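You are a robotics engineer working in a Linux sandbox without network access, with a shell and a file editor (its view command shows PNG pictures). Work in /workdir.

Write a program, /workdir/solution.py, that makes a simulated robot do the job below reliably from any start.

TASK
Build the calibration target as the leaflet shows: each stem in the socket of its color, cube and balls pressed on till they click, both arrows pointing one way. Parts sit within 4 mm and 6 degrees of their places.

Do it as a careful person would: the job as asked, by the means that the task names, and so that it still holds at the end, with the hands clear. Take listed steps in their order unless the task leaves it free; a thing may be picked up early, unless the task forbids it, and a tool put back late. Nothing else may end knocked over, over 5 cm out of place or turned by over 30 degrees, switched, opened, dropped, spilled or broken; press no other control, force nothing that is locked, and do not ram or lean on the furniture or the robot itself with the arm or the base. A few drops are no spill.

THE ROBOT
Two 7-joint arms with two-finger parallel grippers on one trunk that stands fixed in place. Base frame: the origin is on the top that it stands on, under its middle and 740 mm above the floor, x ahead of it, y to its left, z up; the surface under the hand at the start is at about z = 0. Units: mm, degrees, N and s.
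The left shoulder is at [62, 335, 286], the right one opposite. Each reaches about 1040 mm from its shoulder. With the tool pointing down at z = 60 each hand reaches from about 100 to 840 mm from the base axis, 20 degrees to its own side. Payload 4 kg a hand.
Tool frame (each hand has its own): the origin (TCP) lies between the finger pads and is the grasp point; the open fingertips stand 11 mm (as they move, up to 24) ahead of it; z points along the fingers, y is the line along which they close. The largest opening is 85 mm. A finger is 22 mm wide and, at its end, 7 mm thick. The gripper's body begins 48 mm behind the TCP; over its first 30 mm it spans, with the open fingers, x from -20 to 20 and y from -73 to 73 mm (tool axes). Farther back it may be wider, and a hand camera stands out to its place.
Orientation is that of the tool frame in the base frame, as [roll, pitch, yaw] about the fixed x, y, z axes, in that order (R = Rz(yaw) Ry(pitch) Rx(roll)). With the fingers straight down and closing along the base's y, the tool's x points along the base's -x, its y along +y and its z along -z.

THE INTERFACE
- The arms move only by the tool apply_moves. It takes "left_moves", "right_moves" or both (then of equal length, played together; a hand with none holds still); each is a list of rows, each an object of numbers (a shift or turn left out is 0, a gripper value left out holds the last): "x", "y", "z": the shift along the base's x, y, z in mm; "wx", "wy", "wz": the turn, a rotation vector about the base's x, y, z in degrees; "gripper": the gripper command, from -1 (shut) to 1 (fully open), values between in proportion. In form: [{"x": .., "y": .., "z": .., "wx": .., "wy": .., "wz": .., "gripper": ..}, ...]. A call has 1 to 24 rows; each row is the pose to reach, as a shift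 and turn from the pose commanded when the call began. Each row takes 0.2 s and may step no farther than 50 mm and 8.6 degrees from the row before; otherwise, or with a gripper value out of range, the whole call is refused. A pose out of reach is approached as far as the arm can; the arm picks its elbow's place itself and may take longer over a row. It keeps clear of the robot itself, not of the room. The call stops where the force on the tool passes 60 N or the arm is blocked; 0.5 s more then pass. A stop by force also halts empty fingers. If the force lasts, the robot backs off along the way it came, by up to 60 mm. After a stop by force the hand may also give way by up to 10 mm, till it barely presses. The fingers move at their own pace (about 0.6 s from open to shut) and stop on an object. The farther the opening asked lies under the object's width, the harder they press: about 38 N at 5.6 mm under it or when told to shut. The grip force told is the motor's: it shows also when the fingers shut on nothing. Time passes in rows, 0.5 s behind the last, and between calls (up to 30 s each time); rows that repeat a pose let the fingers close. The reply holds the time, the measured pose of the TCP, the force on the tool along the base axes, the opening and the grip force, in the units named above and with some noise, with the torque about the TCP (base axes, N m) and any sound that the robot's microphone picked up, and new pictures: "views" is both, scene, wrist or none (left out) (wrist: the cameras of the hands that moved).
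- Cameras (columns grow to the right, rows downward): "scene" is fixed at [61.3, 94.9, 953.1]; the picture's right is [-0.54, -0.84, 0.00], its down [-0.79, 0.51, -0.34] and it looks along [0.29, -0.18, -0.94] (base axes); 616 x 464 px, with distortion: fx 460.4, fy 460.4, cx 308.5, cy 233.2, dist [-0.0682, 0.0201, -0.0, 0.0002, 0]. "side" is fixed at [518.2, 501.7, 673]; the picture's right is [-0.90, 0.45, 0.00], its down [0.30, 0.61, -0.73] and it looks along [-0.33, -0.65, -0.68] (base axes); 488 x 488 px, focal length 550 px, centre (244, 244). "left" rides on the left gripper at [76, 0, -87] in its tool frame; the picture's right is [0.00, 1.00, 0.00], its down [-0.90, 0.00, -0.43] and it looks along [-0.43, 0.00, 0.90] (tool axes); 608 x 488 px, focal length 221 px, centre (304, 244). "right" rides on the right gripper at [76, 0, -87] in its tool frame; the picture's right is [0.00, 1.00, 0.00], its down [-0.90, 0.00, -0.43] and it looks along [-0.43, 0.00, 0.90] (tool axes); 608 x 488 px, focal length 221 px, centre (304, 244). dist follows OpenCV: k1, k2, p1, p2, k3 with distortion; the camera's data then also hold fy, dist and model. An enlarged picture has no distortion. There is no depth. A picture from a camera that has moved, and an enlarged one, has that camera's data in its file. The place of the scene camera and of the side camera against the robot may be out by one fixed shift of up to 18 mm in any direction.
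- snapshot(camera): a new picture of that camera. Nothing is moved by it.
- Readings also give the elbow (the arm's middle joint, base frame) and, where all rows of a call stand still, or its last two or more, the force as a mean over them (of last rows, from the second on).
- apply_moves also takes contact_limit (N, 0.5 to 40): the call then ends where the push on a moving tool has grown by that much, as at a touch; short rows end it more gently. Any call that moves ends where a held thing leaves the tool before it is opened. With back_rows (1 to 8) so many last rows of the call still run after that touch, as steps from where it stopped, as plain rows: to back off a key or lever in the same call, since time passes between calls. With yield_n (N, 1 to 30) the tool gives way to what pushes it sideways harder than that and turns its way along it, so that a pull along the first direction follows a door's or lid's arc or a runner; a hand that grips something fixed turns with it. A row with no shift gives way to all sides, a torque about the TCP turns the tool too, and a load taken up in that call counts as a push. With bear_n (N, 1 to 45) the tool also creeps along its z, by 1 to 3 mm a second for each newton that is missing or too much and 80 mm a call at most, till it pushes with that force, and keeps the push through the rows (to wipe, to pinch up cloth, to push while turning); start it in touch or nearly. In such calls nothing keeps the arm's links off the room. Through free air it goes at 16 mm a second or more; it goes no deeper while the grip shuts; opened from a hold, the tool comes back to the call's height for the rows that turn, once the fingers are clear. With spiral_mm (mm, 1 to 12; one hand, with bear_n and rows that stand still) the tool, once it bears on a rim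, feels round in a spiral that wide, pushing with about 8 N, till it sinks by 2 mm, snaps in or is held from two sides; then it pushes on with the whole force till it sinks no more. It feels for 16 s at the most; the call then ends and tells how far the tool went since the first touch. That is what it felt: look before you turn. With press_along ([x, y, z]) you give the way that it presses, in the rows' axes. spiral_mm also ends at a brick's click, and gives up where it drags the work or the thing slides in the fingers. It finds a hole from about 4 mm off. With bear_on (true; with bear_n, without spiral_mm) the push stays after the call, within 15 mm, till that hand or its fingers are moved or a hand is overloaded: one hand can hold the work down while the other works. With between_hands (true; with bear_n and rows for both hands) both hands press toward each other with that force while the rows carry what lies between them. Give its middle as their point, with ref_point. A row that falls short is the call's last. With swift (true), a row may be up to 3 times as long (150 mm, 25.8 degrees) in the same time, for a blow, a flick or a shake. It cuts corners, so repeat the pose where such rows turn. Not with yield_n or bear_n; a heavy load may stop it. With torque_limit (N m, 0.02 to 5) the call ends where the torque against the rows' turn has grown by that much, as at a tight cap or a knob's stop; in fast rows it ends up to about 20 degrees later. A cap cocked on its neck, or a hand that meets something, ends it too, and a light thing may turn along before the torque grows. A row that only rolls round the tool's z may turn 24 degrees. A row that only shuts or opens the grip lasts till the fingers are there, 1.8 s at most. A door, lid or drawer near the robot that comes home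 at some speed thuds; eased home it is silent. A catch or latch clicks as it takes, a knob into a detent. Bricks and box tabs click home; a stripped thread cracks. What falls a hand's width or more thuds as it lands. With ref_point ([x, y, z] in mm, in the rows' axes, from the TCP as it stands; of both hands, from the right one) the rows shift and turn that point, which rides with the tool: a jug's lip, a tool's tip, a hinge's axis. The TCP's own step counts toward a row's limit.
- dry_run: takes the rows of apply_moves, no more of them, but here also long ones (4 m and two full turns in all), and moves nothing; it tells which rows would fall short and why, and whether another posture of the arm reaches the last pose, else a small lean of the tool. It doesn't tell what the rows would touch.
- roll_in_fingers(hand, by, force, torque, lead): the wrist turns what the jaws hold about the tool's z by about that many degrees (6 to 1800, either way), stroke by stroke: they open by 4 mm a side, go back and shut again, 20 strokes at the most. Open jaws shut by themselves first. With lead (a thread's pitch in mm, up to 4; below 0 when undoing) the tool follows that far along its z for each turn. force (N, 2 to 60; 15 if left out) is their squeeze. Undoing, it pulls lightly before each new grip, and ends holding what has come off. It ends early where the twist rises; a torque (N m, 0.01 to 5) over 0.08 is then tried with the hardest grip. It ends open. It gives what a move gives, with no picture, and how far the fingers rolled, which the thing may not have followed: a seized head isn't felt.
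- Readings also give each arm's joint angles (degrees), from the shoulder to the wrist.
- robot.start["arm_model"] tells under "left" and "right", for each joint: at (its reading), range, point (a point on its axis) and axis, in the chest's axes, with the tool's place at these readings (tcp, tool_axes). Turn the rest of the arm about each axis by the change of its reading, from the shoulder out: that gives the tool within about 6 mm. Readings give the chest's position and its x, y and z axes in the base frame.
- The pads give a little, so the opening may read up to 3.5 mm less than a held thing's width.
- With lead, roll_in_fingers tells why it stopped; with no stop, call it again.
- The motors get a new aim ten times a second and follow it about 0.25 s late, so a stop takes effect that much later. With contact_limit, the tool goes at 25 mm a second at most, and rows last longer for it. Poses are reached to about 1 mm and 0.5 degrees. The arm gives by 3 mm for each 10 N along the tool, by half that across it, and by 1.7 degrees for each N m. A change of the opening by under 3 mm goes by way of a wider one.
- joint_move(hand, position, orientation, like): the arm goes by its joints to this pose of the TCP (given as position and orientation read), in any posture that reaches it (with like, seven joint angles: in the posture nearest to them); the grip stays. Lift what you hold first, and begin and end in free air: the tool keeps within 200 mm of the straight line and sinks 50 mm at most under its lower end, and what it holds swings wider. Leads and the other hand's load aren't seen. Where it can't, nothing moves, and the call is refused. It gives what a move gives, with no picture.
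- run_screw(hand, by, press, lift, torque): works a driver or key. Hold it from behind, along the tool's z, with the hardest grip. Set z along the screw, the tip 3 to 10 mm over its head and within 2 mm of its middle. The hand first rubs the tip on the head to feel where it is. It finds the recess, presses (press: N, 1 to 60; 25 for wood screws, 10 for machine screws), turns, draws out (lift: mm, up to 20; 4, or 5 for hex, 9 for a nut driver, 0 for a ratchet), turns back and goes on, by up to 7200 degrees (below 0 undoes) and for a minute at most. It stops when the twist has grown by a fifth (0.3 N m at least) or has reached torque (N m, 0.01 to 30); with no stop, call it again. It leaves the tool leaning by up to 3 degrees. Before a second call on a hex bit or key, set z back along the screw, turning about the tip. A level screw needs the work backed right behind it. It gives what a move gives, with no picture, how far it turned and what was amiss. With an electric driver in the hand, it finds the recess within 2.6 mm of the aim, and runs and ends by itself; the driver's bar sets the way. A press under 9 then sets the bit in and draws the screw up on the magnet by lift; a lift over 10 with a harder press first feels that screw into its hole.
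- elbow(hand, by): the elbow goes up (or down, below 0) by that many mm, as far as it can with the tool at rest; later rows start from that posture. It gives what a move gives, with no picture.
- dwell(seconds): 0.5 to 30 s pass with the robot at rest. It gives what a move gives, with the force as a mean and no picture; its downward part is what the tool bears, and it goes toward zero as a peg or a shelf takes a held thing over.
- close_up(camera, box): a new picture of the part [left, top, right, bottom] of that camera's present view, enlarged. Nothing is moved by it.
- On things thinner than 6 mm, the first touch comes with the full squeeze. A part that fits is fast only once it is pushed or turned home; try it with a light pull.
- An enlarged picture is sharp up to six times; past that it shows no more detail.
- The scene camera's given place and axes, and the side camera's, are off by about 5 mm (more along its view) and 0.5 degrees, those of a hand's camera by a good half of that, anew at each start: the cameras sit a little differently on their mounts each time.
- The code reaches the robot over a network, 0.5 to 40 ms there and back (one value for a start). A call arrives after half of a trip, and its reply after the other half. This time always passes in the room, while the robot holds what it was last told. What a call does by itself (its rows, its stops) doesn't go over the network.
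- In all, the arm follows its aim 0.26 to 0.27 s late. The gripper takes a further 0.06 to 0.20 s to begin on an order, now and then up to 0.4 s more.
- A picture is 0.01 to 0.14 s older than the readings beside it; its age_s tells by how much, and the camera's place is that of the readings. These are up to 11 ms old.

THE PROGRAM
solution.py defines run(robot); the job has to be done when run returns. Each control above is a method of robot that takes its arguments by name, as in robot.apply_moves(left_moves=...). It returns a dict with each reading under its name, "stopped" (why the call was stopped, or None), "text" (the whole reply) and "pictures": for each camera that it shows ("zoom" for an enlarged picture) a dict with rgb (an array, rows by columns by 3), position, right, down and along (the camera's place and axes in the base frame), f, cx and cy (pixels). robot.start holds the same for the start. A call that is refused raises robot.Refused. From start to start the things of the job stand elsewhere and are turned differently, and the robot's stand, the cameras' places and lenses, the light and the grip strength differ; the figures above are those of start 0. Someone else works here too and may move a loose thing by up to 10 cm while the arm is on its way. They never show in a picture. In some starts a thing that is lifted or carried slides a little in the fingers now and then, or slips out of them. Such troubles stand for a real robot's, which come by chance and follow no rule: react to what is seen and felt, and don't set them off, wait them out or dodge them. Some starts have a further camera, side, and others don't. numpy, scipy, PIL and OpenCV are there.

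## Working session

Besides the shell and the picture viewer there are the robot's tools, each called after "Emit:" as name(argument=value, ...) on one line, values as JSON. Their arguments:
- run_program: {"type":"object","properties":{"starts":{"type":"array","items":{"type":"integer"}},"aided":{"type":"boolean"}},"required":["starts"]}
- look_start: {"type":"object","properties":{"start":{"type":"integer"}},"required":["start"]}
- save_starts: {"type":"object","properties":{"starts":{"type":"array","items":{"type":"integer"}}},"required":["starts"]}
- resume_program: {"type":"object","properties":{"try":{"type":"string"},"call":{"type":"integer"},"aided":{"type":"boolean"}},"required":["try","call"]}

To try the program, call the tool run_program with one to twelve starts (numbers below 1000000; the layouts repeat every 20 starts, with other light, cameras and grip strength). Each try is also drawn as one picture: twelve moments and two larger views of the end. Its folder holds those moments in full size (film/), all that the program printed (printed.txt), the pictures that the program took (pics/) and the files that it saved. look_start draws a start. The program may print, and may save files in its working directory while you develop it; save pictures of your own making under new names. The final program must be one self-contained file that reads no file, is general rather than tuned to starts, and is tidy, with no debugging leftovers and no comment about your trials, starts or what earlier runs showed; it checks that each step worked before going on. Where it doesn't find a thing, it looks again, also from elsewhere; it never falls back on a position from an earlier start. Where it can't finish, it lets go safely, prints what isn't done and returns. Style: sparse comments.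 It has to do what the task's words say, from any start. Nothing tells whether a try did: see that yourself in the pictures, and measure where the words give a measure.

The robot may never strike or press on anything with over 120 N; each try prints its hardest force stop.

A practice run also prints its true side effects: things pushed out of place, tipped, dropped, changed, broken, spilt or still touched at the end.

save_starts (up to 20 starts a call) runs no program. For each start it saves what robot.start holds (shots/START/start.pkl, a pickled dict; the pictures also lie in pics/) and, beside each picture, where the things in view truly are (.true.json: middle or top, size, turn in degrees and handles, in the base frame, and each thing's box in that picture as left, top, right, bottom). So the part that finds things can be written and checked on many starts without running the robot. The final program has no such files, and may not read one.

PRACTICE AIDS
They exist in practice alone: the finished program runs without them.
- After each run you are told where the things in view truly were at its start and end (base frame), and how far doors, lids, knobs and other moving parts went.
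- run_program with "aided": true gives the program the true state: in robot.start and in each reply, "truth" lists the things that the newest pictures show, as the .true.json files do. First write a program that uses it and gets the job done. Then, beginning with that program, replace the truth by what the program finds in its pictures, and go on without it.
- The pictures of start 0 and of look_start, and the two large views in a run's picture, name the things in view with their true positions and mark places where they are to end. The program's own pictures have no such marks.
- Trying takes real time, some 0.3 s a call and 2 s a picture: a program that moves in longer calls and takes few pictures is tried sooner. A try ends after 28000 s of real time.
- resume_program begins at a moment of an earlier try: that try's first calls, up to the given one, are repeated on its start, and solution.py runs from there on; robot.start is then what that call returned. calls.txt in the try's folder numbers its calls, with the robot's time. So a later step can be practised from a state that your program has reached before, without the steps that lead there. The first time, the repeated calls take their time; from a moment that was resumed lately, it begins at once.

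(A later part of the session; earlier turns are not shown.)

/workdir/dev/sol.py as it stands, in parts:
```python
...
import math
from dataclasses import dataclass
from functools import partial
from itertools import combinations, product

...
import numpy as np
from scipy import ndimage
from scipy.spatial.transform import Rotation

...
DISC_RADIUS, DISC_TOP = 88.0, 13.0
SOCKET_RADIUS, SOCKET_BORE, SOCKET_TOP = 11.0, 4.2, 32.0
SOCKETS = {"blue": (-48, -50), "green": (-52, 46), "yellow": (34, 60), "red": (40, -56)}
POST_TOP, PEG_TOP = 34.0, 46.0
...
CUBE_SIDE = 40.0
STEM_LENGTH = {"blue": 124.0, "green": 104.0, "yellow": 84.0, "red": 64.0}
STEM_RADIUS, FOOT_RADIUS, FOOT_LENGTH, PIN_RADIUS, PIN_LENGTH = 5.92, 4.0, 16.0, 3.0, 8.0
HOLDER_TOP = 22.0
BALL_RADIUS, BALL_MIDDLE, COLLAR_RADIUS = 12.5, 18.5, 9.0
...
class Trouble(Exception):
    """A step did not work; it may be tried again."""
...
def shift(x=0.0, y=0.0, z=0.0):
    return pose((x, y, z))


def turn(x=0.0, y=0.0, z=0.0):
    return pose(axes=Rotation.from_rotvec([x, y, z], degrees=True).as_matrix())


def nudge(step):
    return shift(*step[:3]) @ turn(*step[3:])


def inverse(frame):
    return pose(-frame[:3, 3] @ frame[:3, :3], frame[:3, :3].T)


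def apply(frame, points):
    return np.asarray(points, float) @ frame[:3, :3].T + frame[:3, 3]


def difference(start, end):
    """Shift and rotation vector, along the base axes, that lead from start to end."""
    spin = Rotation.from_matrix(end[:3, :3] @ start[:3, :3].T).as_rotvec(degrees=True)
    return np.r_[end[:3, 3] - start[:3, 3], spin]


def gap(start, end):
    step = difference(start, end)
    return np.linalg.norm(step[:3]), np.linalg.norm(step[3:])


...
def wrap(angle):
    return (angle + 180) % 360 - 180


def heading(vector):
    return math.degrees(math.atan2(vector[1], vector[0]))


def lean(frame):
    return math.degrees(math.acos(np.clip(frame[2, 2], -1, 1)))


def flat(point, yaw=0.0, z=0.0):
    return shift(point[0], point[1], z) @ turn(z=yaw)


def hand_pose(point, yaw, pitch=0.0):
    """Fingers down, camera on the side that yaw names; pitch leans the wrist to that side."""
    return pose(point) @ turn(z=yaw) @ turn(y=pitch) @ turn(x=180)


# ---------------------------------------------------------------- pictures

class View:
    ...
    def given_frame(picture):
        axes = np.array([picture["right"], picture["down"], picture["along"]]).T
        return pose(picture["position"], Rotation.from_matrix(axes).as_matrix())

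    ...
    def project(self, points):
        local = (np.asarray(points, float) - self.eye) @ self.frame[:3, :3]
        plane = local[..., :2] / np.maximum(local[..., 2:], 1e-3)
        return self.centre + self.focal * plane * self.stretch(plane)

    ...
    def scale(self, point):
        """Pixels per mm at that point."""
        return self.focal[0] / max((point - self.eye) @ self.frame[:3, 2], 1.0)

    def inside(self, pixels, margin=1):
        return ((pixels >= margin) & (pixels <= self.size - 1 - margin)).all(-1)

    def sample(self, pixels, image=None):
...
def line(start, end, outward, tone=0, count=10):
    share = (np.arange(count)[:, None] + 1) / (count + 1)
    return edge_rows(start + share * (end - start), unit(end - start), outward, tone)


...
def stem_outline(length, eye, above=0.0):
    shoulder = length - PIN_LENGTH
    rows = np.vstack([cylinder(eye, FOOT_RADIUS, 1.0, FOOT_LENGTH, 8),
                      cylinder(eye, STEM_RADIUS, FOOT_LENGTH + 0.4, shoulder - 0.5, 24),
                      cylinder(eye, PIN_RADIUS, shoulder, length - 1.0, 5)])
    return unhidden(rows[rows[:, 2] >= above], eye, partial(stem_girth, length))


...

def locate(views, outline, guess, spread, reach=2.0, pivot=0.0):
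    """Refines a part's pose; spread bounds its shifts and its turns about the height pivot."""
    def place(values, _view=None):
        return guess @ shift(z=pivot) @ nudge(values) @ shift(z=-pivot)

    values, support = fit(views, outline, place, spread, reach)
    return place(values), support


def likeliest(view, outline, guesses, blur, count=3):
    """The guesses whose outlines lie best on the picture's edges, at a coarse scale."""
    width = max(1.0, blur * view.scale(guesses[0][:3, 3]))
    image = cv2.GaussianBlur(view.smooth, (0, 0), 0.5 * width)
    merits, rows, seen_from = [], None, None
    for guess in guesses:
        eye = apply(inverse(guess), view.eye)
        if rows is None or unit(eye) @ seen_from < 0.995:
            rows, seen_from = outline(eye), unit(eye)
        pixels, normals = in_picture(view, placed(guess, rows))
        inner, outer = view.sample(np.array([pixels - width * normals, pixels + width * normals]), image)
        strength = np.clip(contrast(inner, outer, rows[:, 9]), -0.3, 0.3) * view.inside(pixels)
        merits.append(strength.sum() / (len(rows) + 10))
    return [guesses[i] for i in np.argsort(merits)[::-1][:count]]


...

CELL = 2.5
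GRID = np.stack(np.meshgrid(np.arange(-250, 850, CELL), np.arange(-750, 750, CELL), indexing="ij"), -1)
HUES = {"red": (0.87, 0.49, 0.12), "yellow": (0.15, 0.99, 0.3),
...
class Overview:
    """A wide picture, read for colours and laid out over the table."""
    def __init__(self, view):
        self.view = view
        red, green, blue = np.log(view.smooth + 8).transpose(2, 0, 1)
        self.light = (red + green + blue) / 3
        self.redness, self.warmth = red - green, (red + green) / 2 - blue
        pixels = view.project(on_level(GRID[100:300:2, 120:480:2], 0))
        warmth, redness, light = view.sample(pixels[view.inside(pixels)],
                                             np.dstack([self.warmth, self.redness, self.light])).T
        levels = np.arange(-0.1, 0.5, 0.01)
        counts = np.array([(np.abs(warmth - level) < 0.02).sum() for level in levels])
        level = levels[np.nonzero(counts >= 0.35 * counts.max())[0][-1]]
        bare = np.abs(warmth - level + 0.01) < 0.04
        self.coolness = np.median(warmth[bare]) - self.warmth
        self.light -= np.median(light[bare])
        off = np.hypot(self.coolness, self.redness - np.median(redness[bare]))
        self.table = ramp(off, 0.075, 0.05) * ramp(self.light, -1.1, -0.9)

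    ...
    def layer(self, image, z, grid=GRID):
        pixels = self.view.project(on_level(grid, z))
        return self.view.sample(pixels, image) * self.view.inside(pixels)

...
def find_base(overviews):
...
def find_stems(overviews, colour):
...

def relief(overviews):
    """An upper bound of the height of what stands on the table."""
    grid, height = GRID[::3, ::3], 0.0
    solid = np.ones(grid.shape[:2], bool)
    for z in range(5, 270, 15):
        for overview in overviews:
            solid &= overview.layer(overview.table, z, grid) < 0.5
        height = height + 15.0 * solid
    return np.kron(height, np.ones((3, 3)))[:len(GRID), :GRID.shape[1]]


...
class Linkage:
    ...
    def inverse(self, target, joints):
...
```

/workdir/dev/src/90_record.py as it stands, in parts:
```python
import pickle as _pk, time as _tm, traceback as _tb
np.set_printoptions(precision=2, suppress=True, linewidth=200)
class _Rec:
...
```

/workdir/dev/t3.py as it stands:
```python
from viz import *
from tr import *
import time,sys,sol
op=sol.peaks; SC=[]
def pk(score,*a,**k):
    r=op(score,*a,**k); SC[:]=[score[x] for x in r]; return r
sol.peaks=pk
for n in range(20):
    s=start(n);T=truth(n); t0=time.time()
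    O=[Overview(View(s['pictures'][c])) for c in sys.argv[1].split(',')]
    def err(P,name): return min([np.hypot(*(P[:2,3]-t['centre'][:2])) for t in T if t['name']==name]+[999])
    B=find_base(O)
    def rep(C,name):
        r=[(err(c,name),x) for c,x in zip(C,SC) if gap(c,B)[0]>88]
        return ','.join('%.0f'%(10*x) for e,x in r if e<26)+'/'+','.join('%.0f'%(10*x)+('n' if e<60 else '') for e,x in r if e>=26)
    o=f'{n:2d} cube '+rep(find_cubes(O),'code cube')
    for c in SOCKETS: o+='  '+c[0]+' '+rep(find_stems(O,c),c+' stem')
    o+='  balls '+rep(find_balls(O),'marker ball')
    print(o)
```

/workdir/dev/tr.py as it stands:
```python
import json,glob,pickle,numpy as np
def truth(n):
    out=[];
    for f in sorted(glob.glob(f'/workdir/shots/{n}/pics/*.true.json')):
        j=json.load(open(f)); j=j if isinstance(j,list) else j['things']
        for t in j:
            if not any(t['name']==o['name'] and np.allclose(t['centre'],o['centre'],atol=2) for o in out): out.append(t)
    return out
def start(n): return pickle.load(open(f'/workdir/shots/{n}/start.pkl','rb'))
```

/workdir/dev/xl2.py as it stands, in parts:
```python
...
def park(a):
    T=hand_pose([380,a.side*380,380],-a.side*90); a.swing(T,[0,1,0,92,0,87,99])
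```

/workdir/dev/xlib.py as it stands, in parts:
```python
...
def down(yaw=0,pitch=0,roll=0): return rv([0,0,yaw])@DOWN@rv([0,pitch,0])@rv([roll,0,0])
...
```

```bash
cd /workdir/dev; cp src/20_arm.py old_20_arm.py; python3 - <<'E'
p='src/10_vision.py'; s=open(p).read()
old=s[s.index('def locate('):s.index('def likeliest')]
new='''def locate(views, outline, guess, spread, reach=2.0, about=None):
    """Refines a part's pose; spread bounds its shifts and turns in the frame about."""
    about = guess if about is None else about
    rest = inverse(about) @ guess

    def place(values, _view=None):
        return about @ nudge(values) @ rest

    values, support = fit(views, outline, place, spread, reach)
    return place(values), support


'''
s=s.replace(old,new)
open(p,'w').write(s)
p='src/15_find.py'; s=open(p).read()
s=s.replace('''        warmth, redness, light = view.sample(pixels[view.inside(pixels)],
                                             np.dstack([self.warmth, self.redness, self.light])).T
''','''        samples = view.sample(pixels[view.inside(pixels)], np.dstack([self.warmth, self.redness, self.light]))
        warmth, redness, light = samples[samples[:, 2] > np.percentile(samples[:, 2], 90) - 0.7].T
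''')
s=s[:s.index('def relief')]+'''def clutter(overviews):
    """Columns (x, y, radius, top) that enclose whatever no picture shows to be free."""
    grid = GRID[::6, ::6]
    solid, top = np.ones(grid.shape[:2], bool), np.zeros(grid.shape[:2])
    for z in range(5, TALLEST, 15):
        for overview in overviews:
            solid &= overview.layer(overview.table, z, grid) < 0.5
        top[solid] = z + 5
    return np.c_[grid[top > 0], np.full((top > 0).sum(), 10.0), top[top > 0]]


'''
s=s.replace("CELL = 2.5\n","CELL, TALLEST = 2.5, 270\n")
open(p,'w').write(s)
E
cat > src/20_arm.py <<'E'
# ---------------------------------------------------------------- the arms

CAMERA_AXES = Rotation.from_matrix([[0, -0.9028, -0.4301], [1, 0, 0], [0, -0.4301, 0.9028]]).as_matrix()
CAMERA_MOUNT = pose((76.3, 0, -86.7), CAMERA_AXES)
ROW_KEYS = ("x", "y", "z", "wx", "wy", "wz")
FULL_WIDTH, WRIST_LENGTH = 85.0, 309.5
PARK_POSTURE = [0, 1, 0, 92, 0, 87, 99]


def hand_points(width):
    """Points on the outside of a hand with that opening, in the tool frame; the fingertips come first."""
    inner, tip = width / 2, math.sqrt(57 ** 2 - ((width - 12) / 2) ** 2) - 32.7
    corners = [(11, inner, tip), (11, inner + 7, tip), (11, inner + 14, 5), (18, inner + 30, -20),
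               (18, inner / 2 + 48, -45), (20, 70, -68), (20, 20, -48), (27, 27, -98), (32, 32, -200), (32, 32, -300)]
    points = [(a * x, b * y, z) for x, y, z in corners for a in (1, -1) for b in (1, -1)]
    boxes = [(63, 17, -82), (80, 17, -82), (97, 17, -82), (97, 17, -116), (-36, 18, -80), (-55, 18, -80),
             (-55, 18, -120), (40, 45, -140), (75, 45, -140), (75, 20, -140)]
    return np.array(points + [(x, b * y, z) for x, y, z in boxes for b in (1, -1)])


def twist_between(start, end):
    """The turn about the vertical that brings start nearest to end."""
    _, _, z, w = Rotation.from_matrix(end[:3, :3] @ start[:3, :3].T).as_quat()
    return wrap(2 * math.degrees(math.atan2(z, w)))


def blend(start, end, share, twist):
    rest = difference(start, turn(z=-twist) @ end)[3:]
    axes = (turn(z=share * twist) @ turn(*share * rest) @ start)[:3, :3]
    return pose(start[:3, 3] + share * (end[:3, 3] - start[:3, 3]), axes)


def glide(start, end, speed, twist):
    """Row poses that ease in and out; speed is in mm per row."""
    angle = abs(twist) + gap(start, turn(z=-twist) @ end)[1]
    length = max(gap(start, end)[0] / speed, angle / 8.3)
    steps = [0.5, 0.4, 0.12] if length > 0.3 else [1.0]
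    while sum(steps) < length:
        steps.insert(1, 1.0)
    return [blend(start, end, share, twist) for share in np.cumsum(steps) / sum(steps)]


def raised(frame, z):
    return shift(z=max(0.0, z - frame[2, 3])) @ frame


class Arm:
    def __init__(self, robot, name, readings):
        self.robot, self.name, self.readings = robot, name, readings
        self.side = 1 if name == "left" else -1
        chest = pose(readings["chest position"], np.array(readings["chest axes"]).T)
        self.shoulder = apply(chest, robot.start["arm_model"][name]["point"][1])
        self.park = hand_pose((380, 380 * self.side, 380), -90 * self.side)
        self.mount = CAMERA_MOUNT
        self.aim = self.pose
        self.snapped = False

    @property
    def pose(self):
        axes = Rotation.from_euler("xyz", self.readings[f"{self.name}_orientation"], degrees=True).as_matrix()
        return pose(self.readings[f"{self.name}_position"], axes)

    @property
    def width(self):
        return float(self.readings[f"{self.name}_width"])

    def to_wrist(self, tool):
        return apply(tool, -WRIST_LENGTH * Z) - self.shoulder

    def wind(self, tool):
        """Roughly the angle of the last joint."""
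        return wrap(heading(tool[:3, 0]) - heading(self.to_wrist(tool)))

    def twist(self, start, end):
        """The turn about the vertical that keeps the last joint off its ends."""
        shortest = twist_between(start, end)
        swing = wrap(heading(self.to_wrist(end)) - heading(self.to_wrist(start)))
        if abs(shortest) < 15 and abs(swing) < 15:
            return shortest
        return shortest + 360 * round((self.wind(end) - self.wind(start) + swing - shortest) / 360)

    def strain(self, tool):
        """A cost that grows as the hand leans and as the arm nears its limits."""
        reach, wind, tilt = np.linalg.norm(self.to_wrist(tool)), abs(self.wind(tool)), 180 - lean(tool)
        if not 248 < reach < 728 or wind > 160 or tilt > 62:
            return math.inf
        return (max(0, 290 - reach, reach - 620) / 4) ** 2 + (max(0, wind - 60) / 6) ** 2 + tilt * (8 + tilt / 5)

    def take(self, reply):
        self.readings.update(reply)
        heard = [line for line in reply["text"].lower().splitlines() if line.startswith("heard")]
        self.snapped |= any("snap" in line or "click" in line for line in heard)

    def rows(self, poses, width=None):
        grip = {} if width is None else {"gripper": float(np.clip(2 * width / FULL_WIDTH - 1, -1, 1))}
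        return {f"{self.name}_moves": [dict(zip(ROW_KEYS, difference(self.aim, p).tolist()), **grip) for p in poses]}

    def play(self, poses, width=None, **options):
        """One call; gives why it was stopped, if it was."""
        self.take(self.robot.apply_moves(**self.rows(poses, width), **options))
        distance, angle = gap(poses[-1], self.pose)
        self.aim = poses[-1] if distance < 1.8 and angle < 1.0 and not self.readings["stopped"] else self.pose
        return self.readings["stopped"]

    def move(self, target, speed=45.0, width=None, **options):
        for _ in range(5):
            poses = glide(self.aim, target, speed, self.twist(self.aim, target))
            poses = poses if len(poses) <= 24 else poses[:16]
            if self.play(poses, width, **options):
                raise Trouble(f"the {self.name} arm was stopped: {self.readings['stopped']}")
            distance, angle = gap(target, self.pose)
            if distance < 2.5 and angle < 1.5:
                return
        raise Trouble(f"the {self.name} arm falls short")

    def settle(self, target):
        """Takes out what is left of the error across the way down."""
        for _ in range(3):
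            error = difference(self.pose, target)[:3]
            if np.hypot(*error[:2]) > 0.5:
                self.play([pose(0.6 * error) @ self.aim] * 2)

    def can_follow(self, waypoints):
        poses, start = [], self.aim
        for end in waypoints:
            twist = self.twist(start, end)
            count = int(abs(twist) / 70) + 1
            poses += [blend(start, end, (k + 1) / count, twist) for k in range(count)]
            start = end
        try:
            return "fall short" not in self.robot.dry_run(**self.rows(poses))["text"]
        except self.robot.Refused:
            return False

    def swing_to_park(self):
        """Goes by the joints, which also brings the arm into its usual posture."""
        with suppress(Trouble):
            self.move(raised(self.aim, self.park[2, 3]))
        angles = Rotation.from_matrix(self.park[:3, :3]).as_euler("xyz", degrees=True)
        with suppress(self.robot.Refused):
            self.take(self.robot.joint_move(hand=self.name, position=self.park[:3, 3].tolist(),
                                            orientation=angles.tolist(), like=PARK_POSTURE))
            self.aim = self.pose

    @property
    def parked(self):
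        return gap(self.pose, self.park)[0] < 10

    def grip(self, width):
        self.play([self.aim] * 2, width)

    def look(self, point=None, radius=0.0):
        """A picture of the hand's camera, enlarged around the point if one is given."""
        if point is None:
            picture = self.robot.snapshot(camera=self.name)["pictures"][self.name]
        else:
            wide = View(self.robot.start["pictures"][self.name], self.pose @ self.mount)
            half = np.maximum(1.15 * radius * wide.scale(point), wide.size / 12)
            middle = wide.project(point)
            box = np.r_[np.clip(middle - half, 0, wide.size - 40), np.clip(middle + half, 40, wide.size)]
            picture = self.robot.close_up(camera=self.name, box=box.round().astype(int).tolist())["pictures"]["zoom"]
        tool = pose(self.pose[:3, 3], View.given_frame(picture)[:3, :3] @ CAMERA_AXES.T)
        return View(picture, tool @ self.mount)


E
cat > src/30_parts.py <<'E'
# ---------------------------------------------------------------- the parts

PITCHES = (0, 12, -12, 22, -22, 33, -33, 45, -45)


class Part:
    """A part is gripped at the height hold, which then lies depth ahead of the TCP; it sinks in by stroke."""

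    spins = range(0, 360, 15)
    clicks = True

    def __init__(self, name, seat):
        self.name, self.seat = name, seat
        self.pose = self.arm = self.held = None
        self.done = False

    @property
    def opening(self):
        return self.width + 23

    def spine(self):
        return np.linspace(0, self.height, int(self.height / 14) + 2)[:, None] * Z

    def columns(self):
        points = apply(self.pose, self.spine())
        return np.c_[points[:, :2], np.full(len(points), self.radius), points[:, 2] + self.radius * (lean(self.pose) > 30)]

    def hull(self):
        """Points on the part's outside."""
        return np.vstack([self.spine() + self.radius * side for side in (X, Y, -X, -Y)])

    def headings(self):
        if lean(self.pose) < 30:
            return range(0, 360, 15)
        return heading(self.pose[:3, 2]) + np.array([0, 180])

    def grasps(self):
        floor = self.pose[2, 3]
        for yaw, pitch in product(self.headings(), PITCHES):
            tool = hand_pose(apply(self.pose, self.hold * Z), yaw, pitch) @ shift(z=-self.depth)
            yield shift(z=max(0, floor + 2.5 - apply(tool, hand_points(self.width)[:8])[:, 2].min())) @ tool

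    def attitudes(self, place):
        return [place]

    def resting(self, view, guess):
        """The pose near the guess that fits the picture best, and its support."""
        guesses = [shift(x, y) @ frame for frame in self.attitudes(guess) for x, y in product(range(-6, 7, 2), repeat=2)]
        fits = [locate([view], self.shown, frame, self.slack, 2.0, pose(apply(frame, self.hold * Z)))
                for frame in likeliest(view, self.shown, guesses, 1.0)]
        return max(fits, key=lambda found: found[1])

    def shown(self, eye):
        return self.outline(eye)


class Cube(Part):
    width = height = CUBE_SIDE
    radius, hold, depth, stroke = 26.0, 20.0, 12.0, PEG_TOP - POST_TOP
    spins = (0,)
    slack = (3, 3, 0, 0, 0, 5)
    outline = staticmethod(cube_outline)
    find = staticmethod(find_cubes)

    def __init__(self):
        super().__init__("cube", shift(z=POST_TOP))

    def headings(self):
        axis = min(self.pose[:3, :3].T, key=lambda direction: abs(direction[2]))
        return heading(axis) + np.arange(0, 360, 90)

    def attitudes(self, place):
        return [place @ turn(z=yaw) for yaw in range(0, 360, 90)]


class Stem(Part):
    width, radius, depth, stroke = 2 * STEM_RADIUS, STEM_RADIUS, 4.5, FOOT_LENGTH
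    clicks = False
    slack = (3, 3, 0, 0.5, 0.5, 0)

    def __init__(self, colour):
        super().__init__(f"{colour} stem", shift(*SOCKETS[colour], SOCKET_TOP - FOOT_LENGTH))
        self.colour, self.height = colour, STEM_LENGTH[colour]
        self.hold = self.height - 22.5

    def outline(self, eye):
        return stem_outline(self.height, eye)

    def shown(self, eye):
        return stem_outline(self.height, eye, FOOT_LENGTH + 1)

    def find(self, overviews):
        return find_stems(overviews, self.colour)


class Ball(Part):
    width, height = 2 * BALL_RADIUS, BALL_MIDDLE + BALL_RADIUS
    radius, hold, depth, stroke = BALL_RADIUS, BALL_MIDDLE, 9.0, PIN_LENGTH
    slack = (3, 3, 0, 0, 0, 0)
    outline = staticmethod(ball_outline)
    find = staticmethod(find_balls)

    def __init__(self, stem):
        super().__init__(f"ball on the {stem.name}", stem.seat @ shift(z=stem.height - PIN_LENGTH))
        self.stem = stem


def overlaps(points, columns):
    """For each point and column: how far the point lies inside the column's side and under its top."""
    near = columns[np.linalg.norm(columns[:, :2] - points[:, :2].mean(0), axis=1) < 260]
    side = near[:, 2] - np.linalg.norm(points[:, None, :2] - near[:, :2], axis=-1)
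    return side, near[:, 3] - points[:, 2:]


def crowding(points, columns):
    depth = np.minimum(*overlaps(points, columns)).max(1, initial=-99)
    depth[8:] = np.maximum(depth[8:], 5 - points[8:, 2])
    return (np.clip(depth + 12, 0, 40) ** 2).sum() / 4


def headroom(points, columns, margin=18.0):
    """How far the points have to rise to clear the columns."""
    side, under = overlaps(points, columns)
    return max(under[side > -margin].max(initial=-99), -points[:, 2].min())


E
cat > src/40_job.py <<'E'
# ---------------------------------------------------------------- the job

VANTAGES = [(340, 170, 0), (220, 130, 0), (400, 330, 70), (330, 20, -60), (220, 420, 120), (470, 170, 0)]
ATTEMPTS = 8


class Job:
    def __init__(self, robot):
        self.robot = robot
        readings = dict(robot.start)
        self.arms = [Arm(robot, name, readings) for name in ("left", "right")]
        self.stems = [Stem(colour) for colour in STEM_LENGTH]
        self.parts = [Cube(), *self.stems, *map(Ball, reversed(self.stems))]
        self.base = None
        self.clutter = np.zeros((0, 4))
        self.vantages = cycle(VANTAGES)
        self.mistaken = []

    # Getting about

    def obstacles(self, but=None):
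        columns = [self.clutter] + [part.columns() for part in self.parts
                                    if part is not but and part.pose is not None and not part.arm]
        if self.base is not None:
            sockets = [(*apply(self.base, (x, y, 0))[:2], SOCKET_RADIUS, SOCKET_TOP) for x, y in SOCKETS.values()]
            columns += [sockets, [(*self.base[:2, 3], DISC_RADIUS, DISC_TOP), (*self.base[:2, 3], 10, PEG_TOP)]]
        return np.vstack(columns)

    def extent(self, arm):
        """Points on the hand and on what it holds, in the tool frame."""
        loads = [apply(part.held, part.hull()) for part in self.parts if part.arm is arm]
        return np.vstack([hand_points(min(arm.width, FULL_WIDTH)), *loads])

    def safe_height(self, arm, waypoints):
        points, columns, height = self.extent(arm), self.obstacles(), 0.0
        for start, end in zip(waypoints, waypoints[1:]):
            twist = arm.twist(start, end)
            for share in np.linspace(0, 1, int(gap(start, end)[0] / 20 + abs(twist) / 15) + 2):
                tool = blend(start, end, share, twist)
                height = max(height, tool[2, 3] + headroom(apply(tool, points), columns, 25.0) + 22)
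        return height

    def route(self, arm, target, above=0.0):
        """Waypoints over everything to above the target, from where the arm can go down to it."""
        for via in ([], [hand_pose((400, 120 * arm.side, 0), -30 * arm.side)]):
            height = self.safe_height(arm, [arm.aim, *via, target])
            way = [raised(frame, height) for frame in (arm.aim, *via, shift(z=above) @ target)]
            if arm.can_follow(way + [target]):
                return way
        return None

    def follow(self, arm, way, width=None):
        for frame in way:
            if max(gap(arm.aim, frame)) > 1.5:
                arm.move(frame, width=width)

    def travel(self, arm, target):
        self.make_room(arm)
        way = self.route(arm, target)
        if way is None:
            raise Trouble(f"the {arm.name} arm finds no way")
        self.follow(arm, way + [target])

    def make_room(self, arm=None):
        """Parks every arm but that one."""
        for other in self.arms * 2:
            if other is not arm and not other.parked:
                with suppress(Trouble):
                    self.follow(other, self.route(other, other.park) or [])
                if not other.parked:
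                    other.swing_to_park()

    def lower(self, arm, target):
        """Straight down; near anything the arm goes slowly and stops at a touch."""
        room = headroom(apply(target, self.extent(arm)), self.obstacles()) + 6
        if arm.aim[2, 3] > target[2, 3] + room + 10:
            arm.move(shift(z=max(room, 0)) @ target, 30.0)
        else:
            self.follow(arm, [raised(target, arm.aim[2, 3])])
        if room > 0:
            arm.move(target, 5.0, contact_limit=7)

    # Finding things

    def survey(self):
        """Looks over the table, from other places each time."""
        self.make_room()
        overviews = [Overview(View(self.robot.snapshot(camera="scene")["pictures"]["scene"]))]
        x, y, yaw = next(self.vantages)
        for arm in self.arms:
            with suppress(Trouble):
                self.travel(arm, hand_pose((x, y * arm.side, 370), yaw * arm.side))
                overviews.append(Overview(arm.look()))
        seen = [find_base([overview]) for overview in overviews]
        if seen[0] is not None and any(frame is not None for frame in seen[1:]):
            offset = np.mean([frame[:3, 3] for frame in seen[1:] if frame is not None], 0) - seen[0][:3, 3]
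            overviews[0].view.frame = pose(np.clip(offset, -25, 25)) @ overviews[0].view.frame
        base = find_base(overviews)
        if base is not None and (self.base is None or gap(base, self.base)[0] > 10 or gap(base, self.base)[1] > 8):
            self.set_base(base)
        self.assign(overviews)
        self.clutter = clutter(overviews)
        known = [(part.pose, 42) for part in self.parts if part.pose is not None and not part.arm]
        for frame, radius in known + [(self.base, DISC_RADIUS + 15)] * (self.base is not None):
            near = np.linalg.norm(self.clutter[:, :2] - frame[:2, 3], axis=1) < radius
            self.clutter[near, 3] = np.minimum(self.clutter[near, 3], HOLDER_TOP if frame[2, 3] > 3 else 0)
        self.clutter = self.clutter[self.clutter[:, 3] > 0]

    def assign(self, overviews):
        loose = [part for part in self.parts if not part.done and not part.arm]
        for part in loose:
            part.pose = None
        for part in loose:
            taken = [other.pose for other in loose if other.pose is not None]
            found = [frame for frame in part.find(overviews) if all(gap(frame, other)[0] > 20 for other in taken)]
            part.pose = min(found, key=lambda frame: sum(gap(frame, other)[0] < 25 for other in self.mistaken),
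                            default=None)

    def set_base(self, base):
        for part in self.parts:
            if part.done:
                part.pose = base @ inverse(self.base) @ part.pose
        self.base = base

    def base_outline(self, eye):
        return base_outline(eye, [stem.colour for stem in self.stems if not stem.done])

    def calibrate(self, arm):
        """Finds how the hand's camera sits, from three looks at the base."""
        views = []
        bearing = heading(self.base[:3, 3] - arm.shoulder)
        for wind, back, height in ((85, 60, 190), (0, 0, 135), (-85, 30, 150)):
            self.travel(arm, hand_pose(self.base[:3, 3] + height * Z, bearing + wind * arm.side) @ shift(x=-back))
            if not views:
                self.check_base(arm, 5.0)
            views.append(arm.look(self.base[:3, 3] + 20 * Z, 105))

        def place(values, view):
            return view.frame @ inverse(view.frame @ nudge(values[:6])) @ self.base @ flat(values[6:8], values[8])

        values, support = fit(views, self.base_outline, place, (5, 5, 5, 0.6, 0.6, 0.6, 10, 10, 5), 6.0)
        if support < 0.7:
            raise Trouble("the base is not seen clearly")
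        arm.mount = arm.mount @ nudge(values[:6])
        self.set_base(self.base @ flat(values[6:8], values[8]))

    def check_base(self, arm, reach=3.0):
        """Updates the base from where the hand is; gives whether it has stayed in its place."""
        view, spread = arm.look(), (5, 5, 0, 0, 0, 3)
        base, support = locate([view], self.base_outline, self.base, spread, reach)
        guess = find_base([Overview(view)]) if support < 0.6 else None
        if guess is not None:
            base, support = max((base, support), locate([view], self.base_outline, guess, spread, 5.0),
                                key=lambda found: found[1])
        if support < 0.3:
            self.base_lost = True
            raise Trouble("the base is not where it was")
        stayed = max(gap(base, self.base)) < 5
        self.set_base(base)
        return stayed

    def inspect(self, arm, part):
        """Finds the part again from close by."""
        view, expected = arm.look(), part.pose
        found = sorted(part.find([Overview(view)]), key=lambda frame: gap(frame, expected)[0])
        for guess in found[:3] + [expected]:
            frame, support = part.resting(view, guess)
            if support > 0.55 and gap(frame, expected)[0] < 150:
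                part.pose = frame
                return
        self.mistaken.append(expected)
        part.pose = None
        raise Trouble("not found where it was expected")

    # Choosing how to hold a part

    def cost(self, arm, tool, part, columns):
        strain = arm.strain(tool)
        if strain == math.inf:
            return strain
        return strain + crowding(apply(tool, hand_points(part.opening)), columns)

    def placings(self, arm, part, held):
        """The hand's poses with the part on its seat and their costs, the best first."""
        columns = self.obstacles(part)
        tools = [self.base @ part.seat @ turn(z=spin) @ inverse(held) for spin in part.spins]
        costs = [(self.cost(arm, tool, part, columns) + abs(arm.twist(arm.aim, tool)) / 5, tool) for tool in tools]
        return sorted((entry for entry in costs if entry[0] < math.inf), key=lambda entry: entry[0])

    def plan(self, part):
        """The arm, the grasp and the way to it."""
        columns, options = self.obstacles(part), {}
        for arm in self.arms:
            known = {}
            for grasp in part.grasps():
                cost = self.cost(arm, grasp, part, columns)
                held = inverse(grasp) @ part.pose
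                key = tuple(np.round(held[:3, 2], 1)) if len(part.spins) > 1 else held.tobytes()
                if cost < math.inf and key not in known:
                    known[key] = self.placings(arm, part, held)
                if cost < math.inf and known[key]:
                    cost += known[key][0][0] + abs(arm.twist(arm.aim, grasp)) / 3 + 60 * arm.parked
                    options.setdefault(arm, []).append((cost, grasp, known[key]))
        ranked = sorted(((*option, arm) for arm in options for option in options[arm]), key=lambda option: option[0])
        blocked = []
        for _, grasp, placings, arm in ranked:
            if any(other is arm and gap(grasp, frame)[1] < 20 for other, frame in blocked):
                continue
            self.make_room(arm)
            way = self.route(arm, grasp, 65.0)
            if way and any(self.route(arm, tool) for _, tool in placings[:6:2]):
                return arm, grasp, way
            blocked.append((arm, grasp))
        self.mistaken.append(part.pose)
        part.pose = None
        raise Trouble("out of reach")

    # Taking and fitting a part

    def fetch(self, part):
        watcher = None
        for _ in range(5):
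            arm, grasp, way = self.plan(part)
            if arm is watcher and np.hypot(*difference(arm.aim, grasp)[:2]) < 25:
                break
            self.follow(arm, way, part.opening)
            if abs(arm.width - part.opening) > 5:
                arm.grip(part.opening)
            room = headroom(apply(grasp, self.extent(arm)), self.obstacles(), 25.0)
            self.follow(arm, [shift(z=max(65.0, room + 22)) @ grasp])
            self.inspect(arm, part)
            watcher = arm
        else:
            raise Trouble("it does not stay in one place")
        self.lower(arm, grasp)
        if isinstance(part, Stem):
            arm.settle(grasp)
        arm.grip(0)
        if not -4 < arm.width - part.width < 2.5:
            raise Trouble(f"the fingers closed to {arm.width:.0f} mm")
        part.arm, part.held, part.home = arm, inverse(arm.pose) @ part.pose, part.pose
        part.held[1, 3] -= apply(part.held, part.hold * Z)[1]
        arm.move(shift(z=25) @ arm.aim, 10.0)

    def bring(self, part):
        """Carries the part over its seat; gives the hand's pose with the part seated."""
        arm = part.arm
        for _ in range(3):
            ways = ((self.route(arm, tool, part.stroke + 30), tool) for _, tool in self.placings(arm, part, part.held))
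            way, tool = next((option for option in ways if option[0]), (None, None))
            if way is None:
                raise Trouble("its seat is out of reach")
            self.follow(arm, way)
            if self.check_base(arm):
                return self.seated_pose(part, self.base @ part.seat, tool)
        raise Trouble("the base does not stay in one place")

    @staticmethod
    def seated_pose(part, seat, near):
        tool = seat @ inverse(part.held)
        spin = twist_between(tool, near) if len(part.spins) > 1 else 0
        return seat @ turn(z=spin) @ inverse(part.held)

    def measure_held(self, part, view):
        """A part may have slid in the fingers."""
        tool = part.arm.pose
        guess = tool @ part.held
        pads = pose(apply(guess, part.hold * Z), tool[:3, :3])
        spread = (2, 0.5, 3, 0.7, 3, 0.7)
        fits = [locate([view], part.outline, guess, spread, 2.0, pads)]
        if fits[0][1] < 0.75:
            slides = [pads @ shift(x, 0, z) @ turn(y=pitch) @ inverse(pads) @ guess
                      for pitch, x, z in product(range(-12, 13, 3), range(-8, 9, 2), range(-6, 15, 2))]
            fits += [locate([view], part.outline, slide, spread, 2.0, pads)
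                     for slide in likeliest(view, part.outline, slides, 1.0, 5)]
        frame, support = max(fits, key=lambda found: found[1])
        if support > 0.45:
            part.held = inverse(tool) @ frame

    def align(self, part, tool):
        """Sees the part and its seat in one picture."""
        arm, seat = part.arm, self.base @ part.seat
        self.lower(arm, shift(z=part.stroke + 24) @ tool)
        entry = apply(seat, part.stroke * Z)
        top = apply(arm.pose @ part.held, part.height * Z)
        view = arm.look((entry + top) / 2, 95 if isinstance(part, Cube) else 60)
        self.measure_held(part, view)
        if isinstance(part, Ball):
            stem = part.stem
            frame, support = locate([view], stem.shown, stem.pose, (1, 1, 0.3, 0.8, 0.8, 0), 2.5)
            seat = pose(apply(frame, (stem.height - PIN_LENGTH) * Z))
        else:
            frame, support = locate([view], self.base_outline, self.base, (1, 1, 0, 0, 0, 0.3))
            seat = frame @ part.seat
        return self.seated_pose(part, seat, tool)

    def push(self, arm, end, force):
        count = min(24, int(abs(arm.aim[2, 3] - end[2, 3]) / 1.5) + 1)
        drops = np.linspace(0, end[2, 3] - arm.aim[2, 3], count + 1)[1:]
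        arm.play([shift(z=drop) @ arm.aim for drop in drops], contact_limit=force)

    def press(self, part, tool):
        """Gives whether the part went home."""
        arm = part.arm
        arm.snapped = False
        self.push(arm, shift(z=-8) @ tool, 9)
        if arm.pose[2, 3] - tool[2, 3] > 3 and not arm.snapped:
            arm.play([arm.aim] * 2, bear_n=12, spiral_mm=4, press_along=[0, 0, -1])
        for force in (20, 35):
            if part.clicks and not arm.snapped and arm.pose[2, 3] - tool[2, 3] < part.stroke - 3:
                self.push(arm, shift(z=-force / 2 - 3) @ arm.pose, force)
        return arm.snapped if part.clicks else arm.pose[2, 3] - tool[2, 3] < 3

    def mount(self, part):
        arm = part.arm
        tool = self.align(part, self.bring(part))
        arm.move(shift(z=part.stroke + 4) @ tool, 5.0, contact_limit=7)
        arm.settle(shift(z=part.stroke + 4) @ tool)
        if not self.press(part, tool):
            raise Trouble("it did not go home")
        part.pose = arm.pose @ part.held
        self.release(part)
        view = arm.look(apply(part.pose, part.hold * Z), max(30, 0.45 * part.height))
        frame, support = locate([view], part.shown, part.pose, (2, 2, 3, 1, 1, 1), 3.0,
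                                pose(apply(part.pose, part.hold * Z)))
        distance = gap(frame, self.base @ part.seat)[0]
        part.pose, part.done = frame, True
        print("seen", difference(self.base @ part.seat, frame), support)

    def release(self, part):
        arm = part.arm
        arm.play([shift(z=1.5) @ arm.aim] * 2)
        arm.grip(part.opening)
        part.arm = None
        arm.move(shift(z=60) @ arm.pose, 20.0)

    def recover(self, part):
        if part.arm and part.arm.width < part.width - 5:
            part.arm = part.pose = None
        for arm in self.arms:
            if not arm.parked:
                with suppress(Trouble):
                    if arm is not part.arm:
                        arm.grip(part.opening)
                    arm.move(raised(arm.aim, self.safe_height(arm, [arm.aim, arm.aim])), 20.0)

    def fit_part(self, part):
        for _ in range(ATTEMPTS):
            try:
                if part.pose is None:
                    self.survey()
                if part.pose is None:
                    raise Trouble("not seen")
                if not part.arm:
                    self.fetch(part)
                self.mount(part)
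                print(f"{part.name}: in place")
                return True
            except Trouble as trouble:
                print(f"{part.name}: {trouble}")
                self.recover(part)
        return False

    def prepare(self):
        for arm in self.arms:
            arm.swing_to_park()
        waiting = list(self.arms)
        for _ in range(ATTEMPTS):
            try:
                self.survey()
                if self.base is None:
                    raise Trouble("not seen")
                while waiting:
                    self.calibrate(waiting[-1])
                    waiting.pop()
                return True
            except Trouble as trouble:
                print(f"base: {trouble}")
        return False

    def run(self):
        if self.prepare():
            for part in self.parts:
                if not self.fit_part(part):
                    break
        self.make_room()
        missing = [part.name for part in self.parts if not part.done]
        print("Not done: " + ", ".join(missing) if missing else "The target is built.")


def run(robot):
    Job(robot).run()
E
python3 - <<'E'
p='/workdir/dev/src/00_head.py'; s=open(p).read()
s=s.replace("from dataclasses import dataclass\n","from contextlib import suppress\n").replace("import combinations, product","import cycle, product").replace("from scipy import ndimage\n","")
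open(p,'w').write(s)
E
cat > src/80_debug.py <<'E'


# ---- dev only
np.set_printoptions(precision=1, suppress=True, linewidth=200)
_NOW = [0.0]
def _log(*a): print('  [%.0f]' % _NOW[0], *a)
def _p(T): return 'None' if T is None else '(%.1f %.1f %.1f y%.1f l%.1f)' % (*T[:3, 3], heading(T[:3, 0]), min(lean(T), 180 - lean(T)))
def _wrap(cls, name, after):
    f = getattr(cls, name)
    def g(*a, **k):
        r = f(*a, **k); after(r, *a, **k); return r
    setattr(cls, name, g)
def _take(r, arm, reply):
    _NOW[0] = reply['time']
    extra = [l for l in reply['text'].split('\n') if l and not l.startswith(('time', 'left_', 'right_', 'chest', 'left joints', 'right joints'))]
    if extra or reply['stopped']: _log(arm.name, _p(arm.pose), 'F', np.array(reply[arm.name + '_wrist_force']), 'w', arm.width, reply['stopped'] if not extra else extra)
_wrap(Arm, 'take', _take)
_wrap(Job, 'survey', lambda r, j: _log('survey base', _p(j.base), *[p.name[:3] + _p(p.pose) for p in j.parts if not p.done]))
_wrap(Job, 'calibrate', lambda r, j, a: _log('calib', a.name, difference(CAMERA_MOUNT, a.mount), _p(j.base)))
_wrap(Job, 'plan', lambda r, j, p: _log('plan', p.name, r[0].name, _p(r[1]), 'height %.0f' % r[2][-1][2, 3], 'via' * (len(r[2]) > 2)))
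_wrap(Job, 'inspect', lambda r, j, a, p: _log('inspect', _p(p.pose), 'sup', _SUP[-3:]))
_wrap(Job, 'check_base', lambda r, j, *a: _log('base', _p(j.base), r, 'sup', _SUP[-1:]))
_wrap(Job, 'align', lambda r, j, p, t: _log('align', _p(r), 'change', difference(t, r), 'sup', _SUP[-2:]))
_wrap(Job, 'press', lambda r, j, p, t: _log('press', r, difference(t, p.arm.pose)))
_SUP = []
_fit = fit
def fit(*a, **k):
    r = _fit(*a, **k); _SUP.append(round(float(r[1]), 2)); return r
E
./build.sh; sed -i 's/np.set_printoptions(precision=2/np.set_printoptions(precision=1/' src/90_record.py; ./build.sh; python3 -c "
import sol"
```

```text
(no output)
```

Emit:
run_program(starts=[0], aided=true)

```text
start 0: the program ran to its end; ended at 449 s after 291 calls; force stops 0; side effects: target marker3 is still touched; picture: runs/010_start0/film.png
truly, at the start (base frame, mm): target base middle [332.0, -90.0, 23.0], turned 34.0 degrees; green stem middle [338.0, 229.0, 58.0], turned -69.0 degrees; red stem middle [356.0, 183.0, 38.0], turned -69.0 degrees; blue stem middle [374.0, 136.0, 68.0], turned -69.0 degrees; yellow stem middle [392.0, 90.0, 48.0], turned -69.0 degrees; marker ball middle [201.0, -347.0, 16.0], turned -8.0 degrees; marker ball middle [369.0, -338.0, 16.0], turned -156.0 degrees; marker ball middle [390.0, -247.0, 16.0], turned -121.0 degrees; marker ball middle [112.0, -90.0, 16.0], turned -86.0 degrees; code cube middle [351.0, -485.0, 20.0], turned -131.0 degrees; leaflet middle [572.0, -111.0, 133.0], turned -89.0 degrees; stem holder middle [365.0, 159.0, 11.0], turned -69.0 degrees; notebook middle [555.0, -520.0, 7.0], turned -96.0 degrees; pen pot middle [555.0, 300.0, 49.0], turned -90.0 degrees
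truly, at the end (base frame, mm): target base middle [332.0, -90.0, 23.0], turned 34.0 degrees; green stem middle [342.0, -21.0, 68.0], turned -63.0 degrees; red stem middle [307.0, -154.0, 48.0], turned 36.0 degrees; blue stem middle [264.0, -78.0, 78.0], turned -81.0 degrees; yellow stem middle [401.0, -85.0, 58.0], turned -62.0 degrees; marker ball middle [201.0, -347.0, 16.0], turned -8.0 degrees; marker ball middle [369.0, -338.0, 16.0], turned -156.0 degrees; marker ball middle [390.0, -247.0, 16.0], turned -121.0 degrees; marker ball middle [380.0, 381.0, 369.0], turned -89.0 degrees; code cube middle [332.0, -90.0, 54.0], turned 34.0 degrees; pen pot middle [555.0, 300.0, 49.0], turned -90.0 degrees; stem holder middle [364.0, 160.0, 11.0], turned -69.0 degrees; notebook middle [555.0, -520.0, 7.0], turned -96.0 degrees; leaflet middle [572.0, -111.0, 133.0], turned -89.0 degrees
.4 -3.1 -0.4  0.  -0. ] sup [0.87, 0.77]
  [348] left (308.5 -156.1 107.6 y-85.8 l4.0) F [0.2 0.3 1.2] w 23.0 ["stopped in row 6 (left hand): the force on the tool changed by as much as was asked; the commanded pose now lies on the row's line, as far along as the tool got"]
  [365] left (309.2 -156.0 107.2 y-86.0 l4.3) F [ 0.6 -0.1  7.7] w 23.0 ['the left tool went since the first touch: [0.0, 0.7, -0.1]']
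  [365] press False [ 1.8 -0.  10.8 -0.3 -0.3  0.1]
ball on the red stem: it did not go home
  [368] base (331.8 -89.8 -0.0 y-56.4 l0.0) True sup [0.46]
  [369] align (307.2 -155.8 96.2 y-86.4 l4.1) change [-0.1 -1.5 -3.3 -0.2 -0.1  0. ] sup [0.78, 0.67]
  [373] left (307.8 -156.6 107.4 y-86.3 l4.1) F [-0.2 -0.2  1.4] w 23.0 ["stopped in row 6 (left hand): the force on the tool changed by as much as was asked; the commanded pose now lies on the row's line, as far along as the tool got"]
  [390] left (308.2 -156.7 107.3 y-86.7 l4.5) F [-0.6 -1.1  7.8] w 23.0 ['the left tool went since the first touch: [0.2, 0.4, -0.1]']
  [390] press False [ 1.  -0.9 11.1 -0.4 -0.1 -0.3]
ball on the red stem: it did not go home
  [393] base (331.7 -90.3 -0.0 y-56.5 l0.0) True sup [0.49]
  [394] align (307.1 -156.2 96.4 y-86.3 l4.2) change [ 0.1 -1.6 -2.9 -0.  -0.   0. ] sup [0.81, 0.67]
  [400] left (307.8 -156.6 107.4 y-86.1 l4.2) F [0.8 0.1 1.3] w 23.0 ["stopped in row 6 (left hand): the force on the tool changed by as much as was asked; the commanded pose now lies on the row's line, as far along as the tool got"]
  [417] left (308.0 -156.7 107.2 y-86.4 l4.7) F [-0.4 -0.2  8.4] w 23.0 ['the left tool went since the first touch: [0.5, 0.6, 0.0]']
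  [417] press False [ 0.9 -0.5 10.8 -0.6  0.2 -0.1]
ball on the red stem: it did not go home
  [420] base (331.7 -90.3 -0.0 y-56.3 l0.0) True sup [0.47]
  [421] align (307.3 -156.2 96.3 y-86.4 l4.4) change [-0.  -1.4 -3.2 -0.2  0.  -0. ] sup [0.76, 0.67]
  [425] left (307.0 -156.9 107.4 y-86.4 l4.4) F [-0.1 -0.8  0. ] w 23.0 ["stopped in row 6 (left hand): the force on the tool changed by as much as was asked; the commanded pose now lies on the row's line, as far along as the tool got"]
  [442] left (307.4 -157.1 107.1 y-86.4 l4.6) F [-0.5 -0.4  7.2] w 23.0 ['the left tool went since the first touch: [0.5, 0.5, -0.1]']
  [442] press False [ 0.1 -0.9 10.8 -0.2 -0.3  0. ]
ball on the red stem: it did not go home
Not done: ball on the red stem, ball on the yellow stem, ball on the green stem, ball on the blue stem
real seconds 383
```

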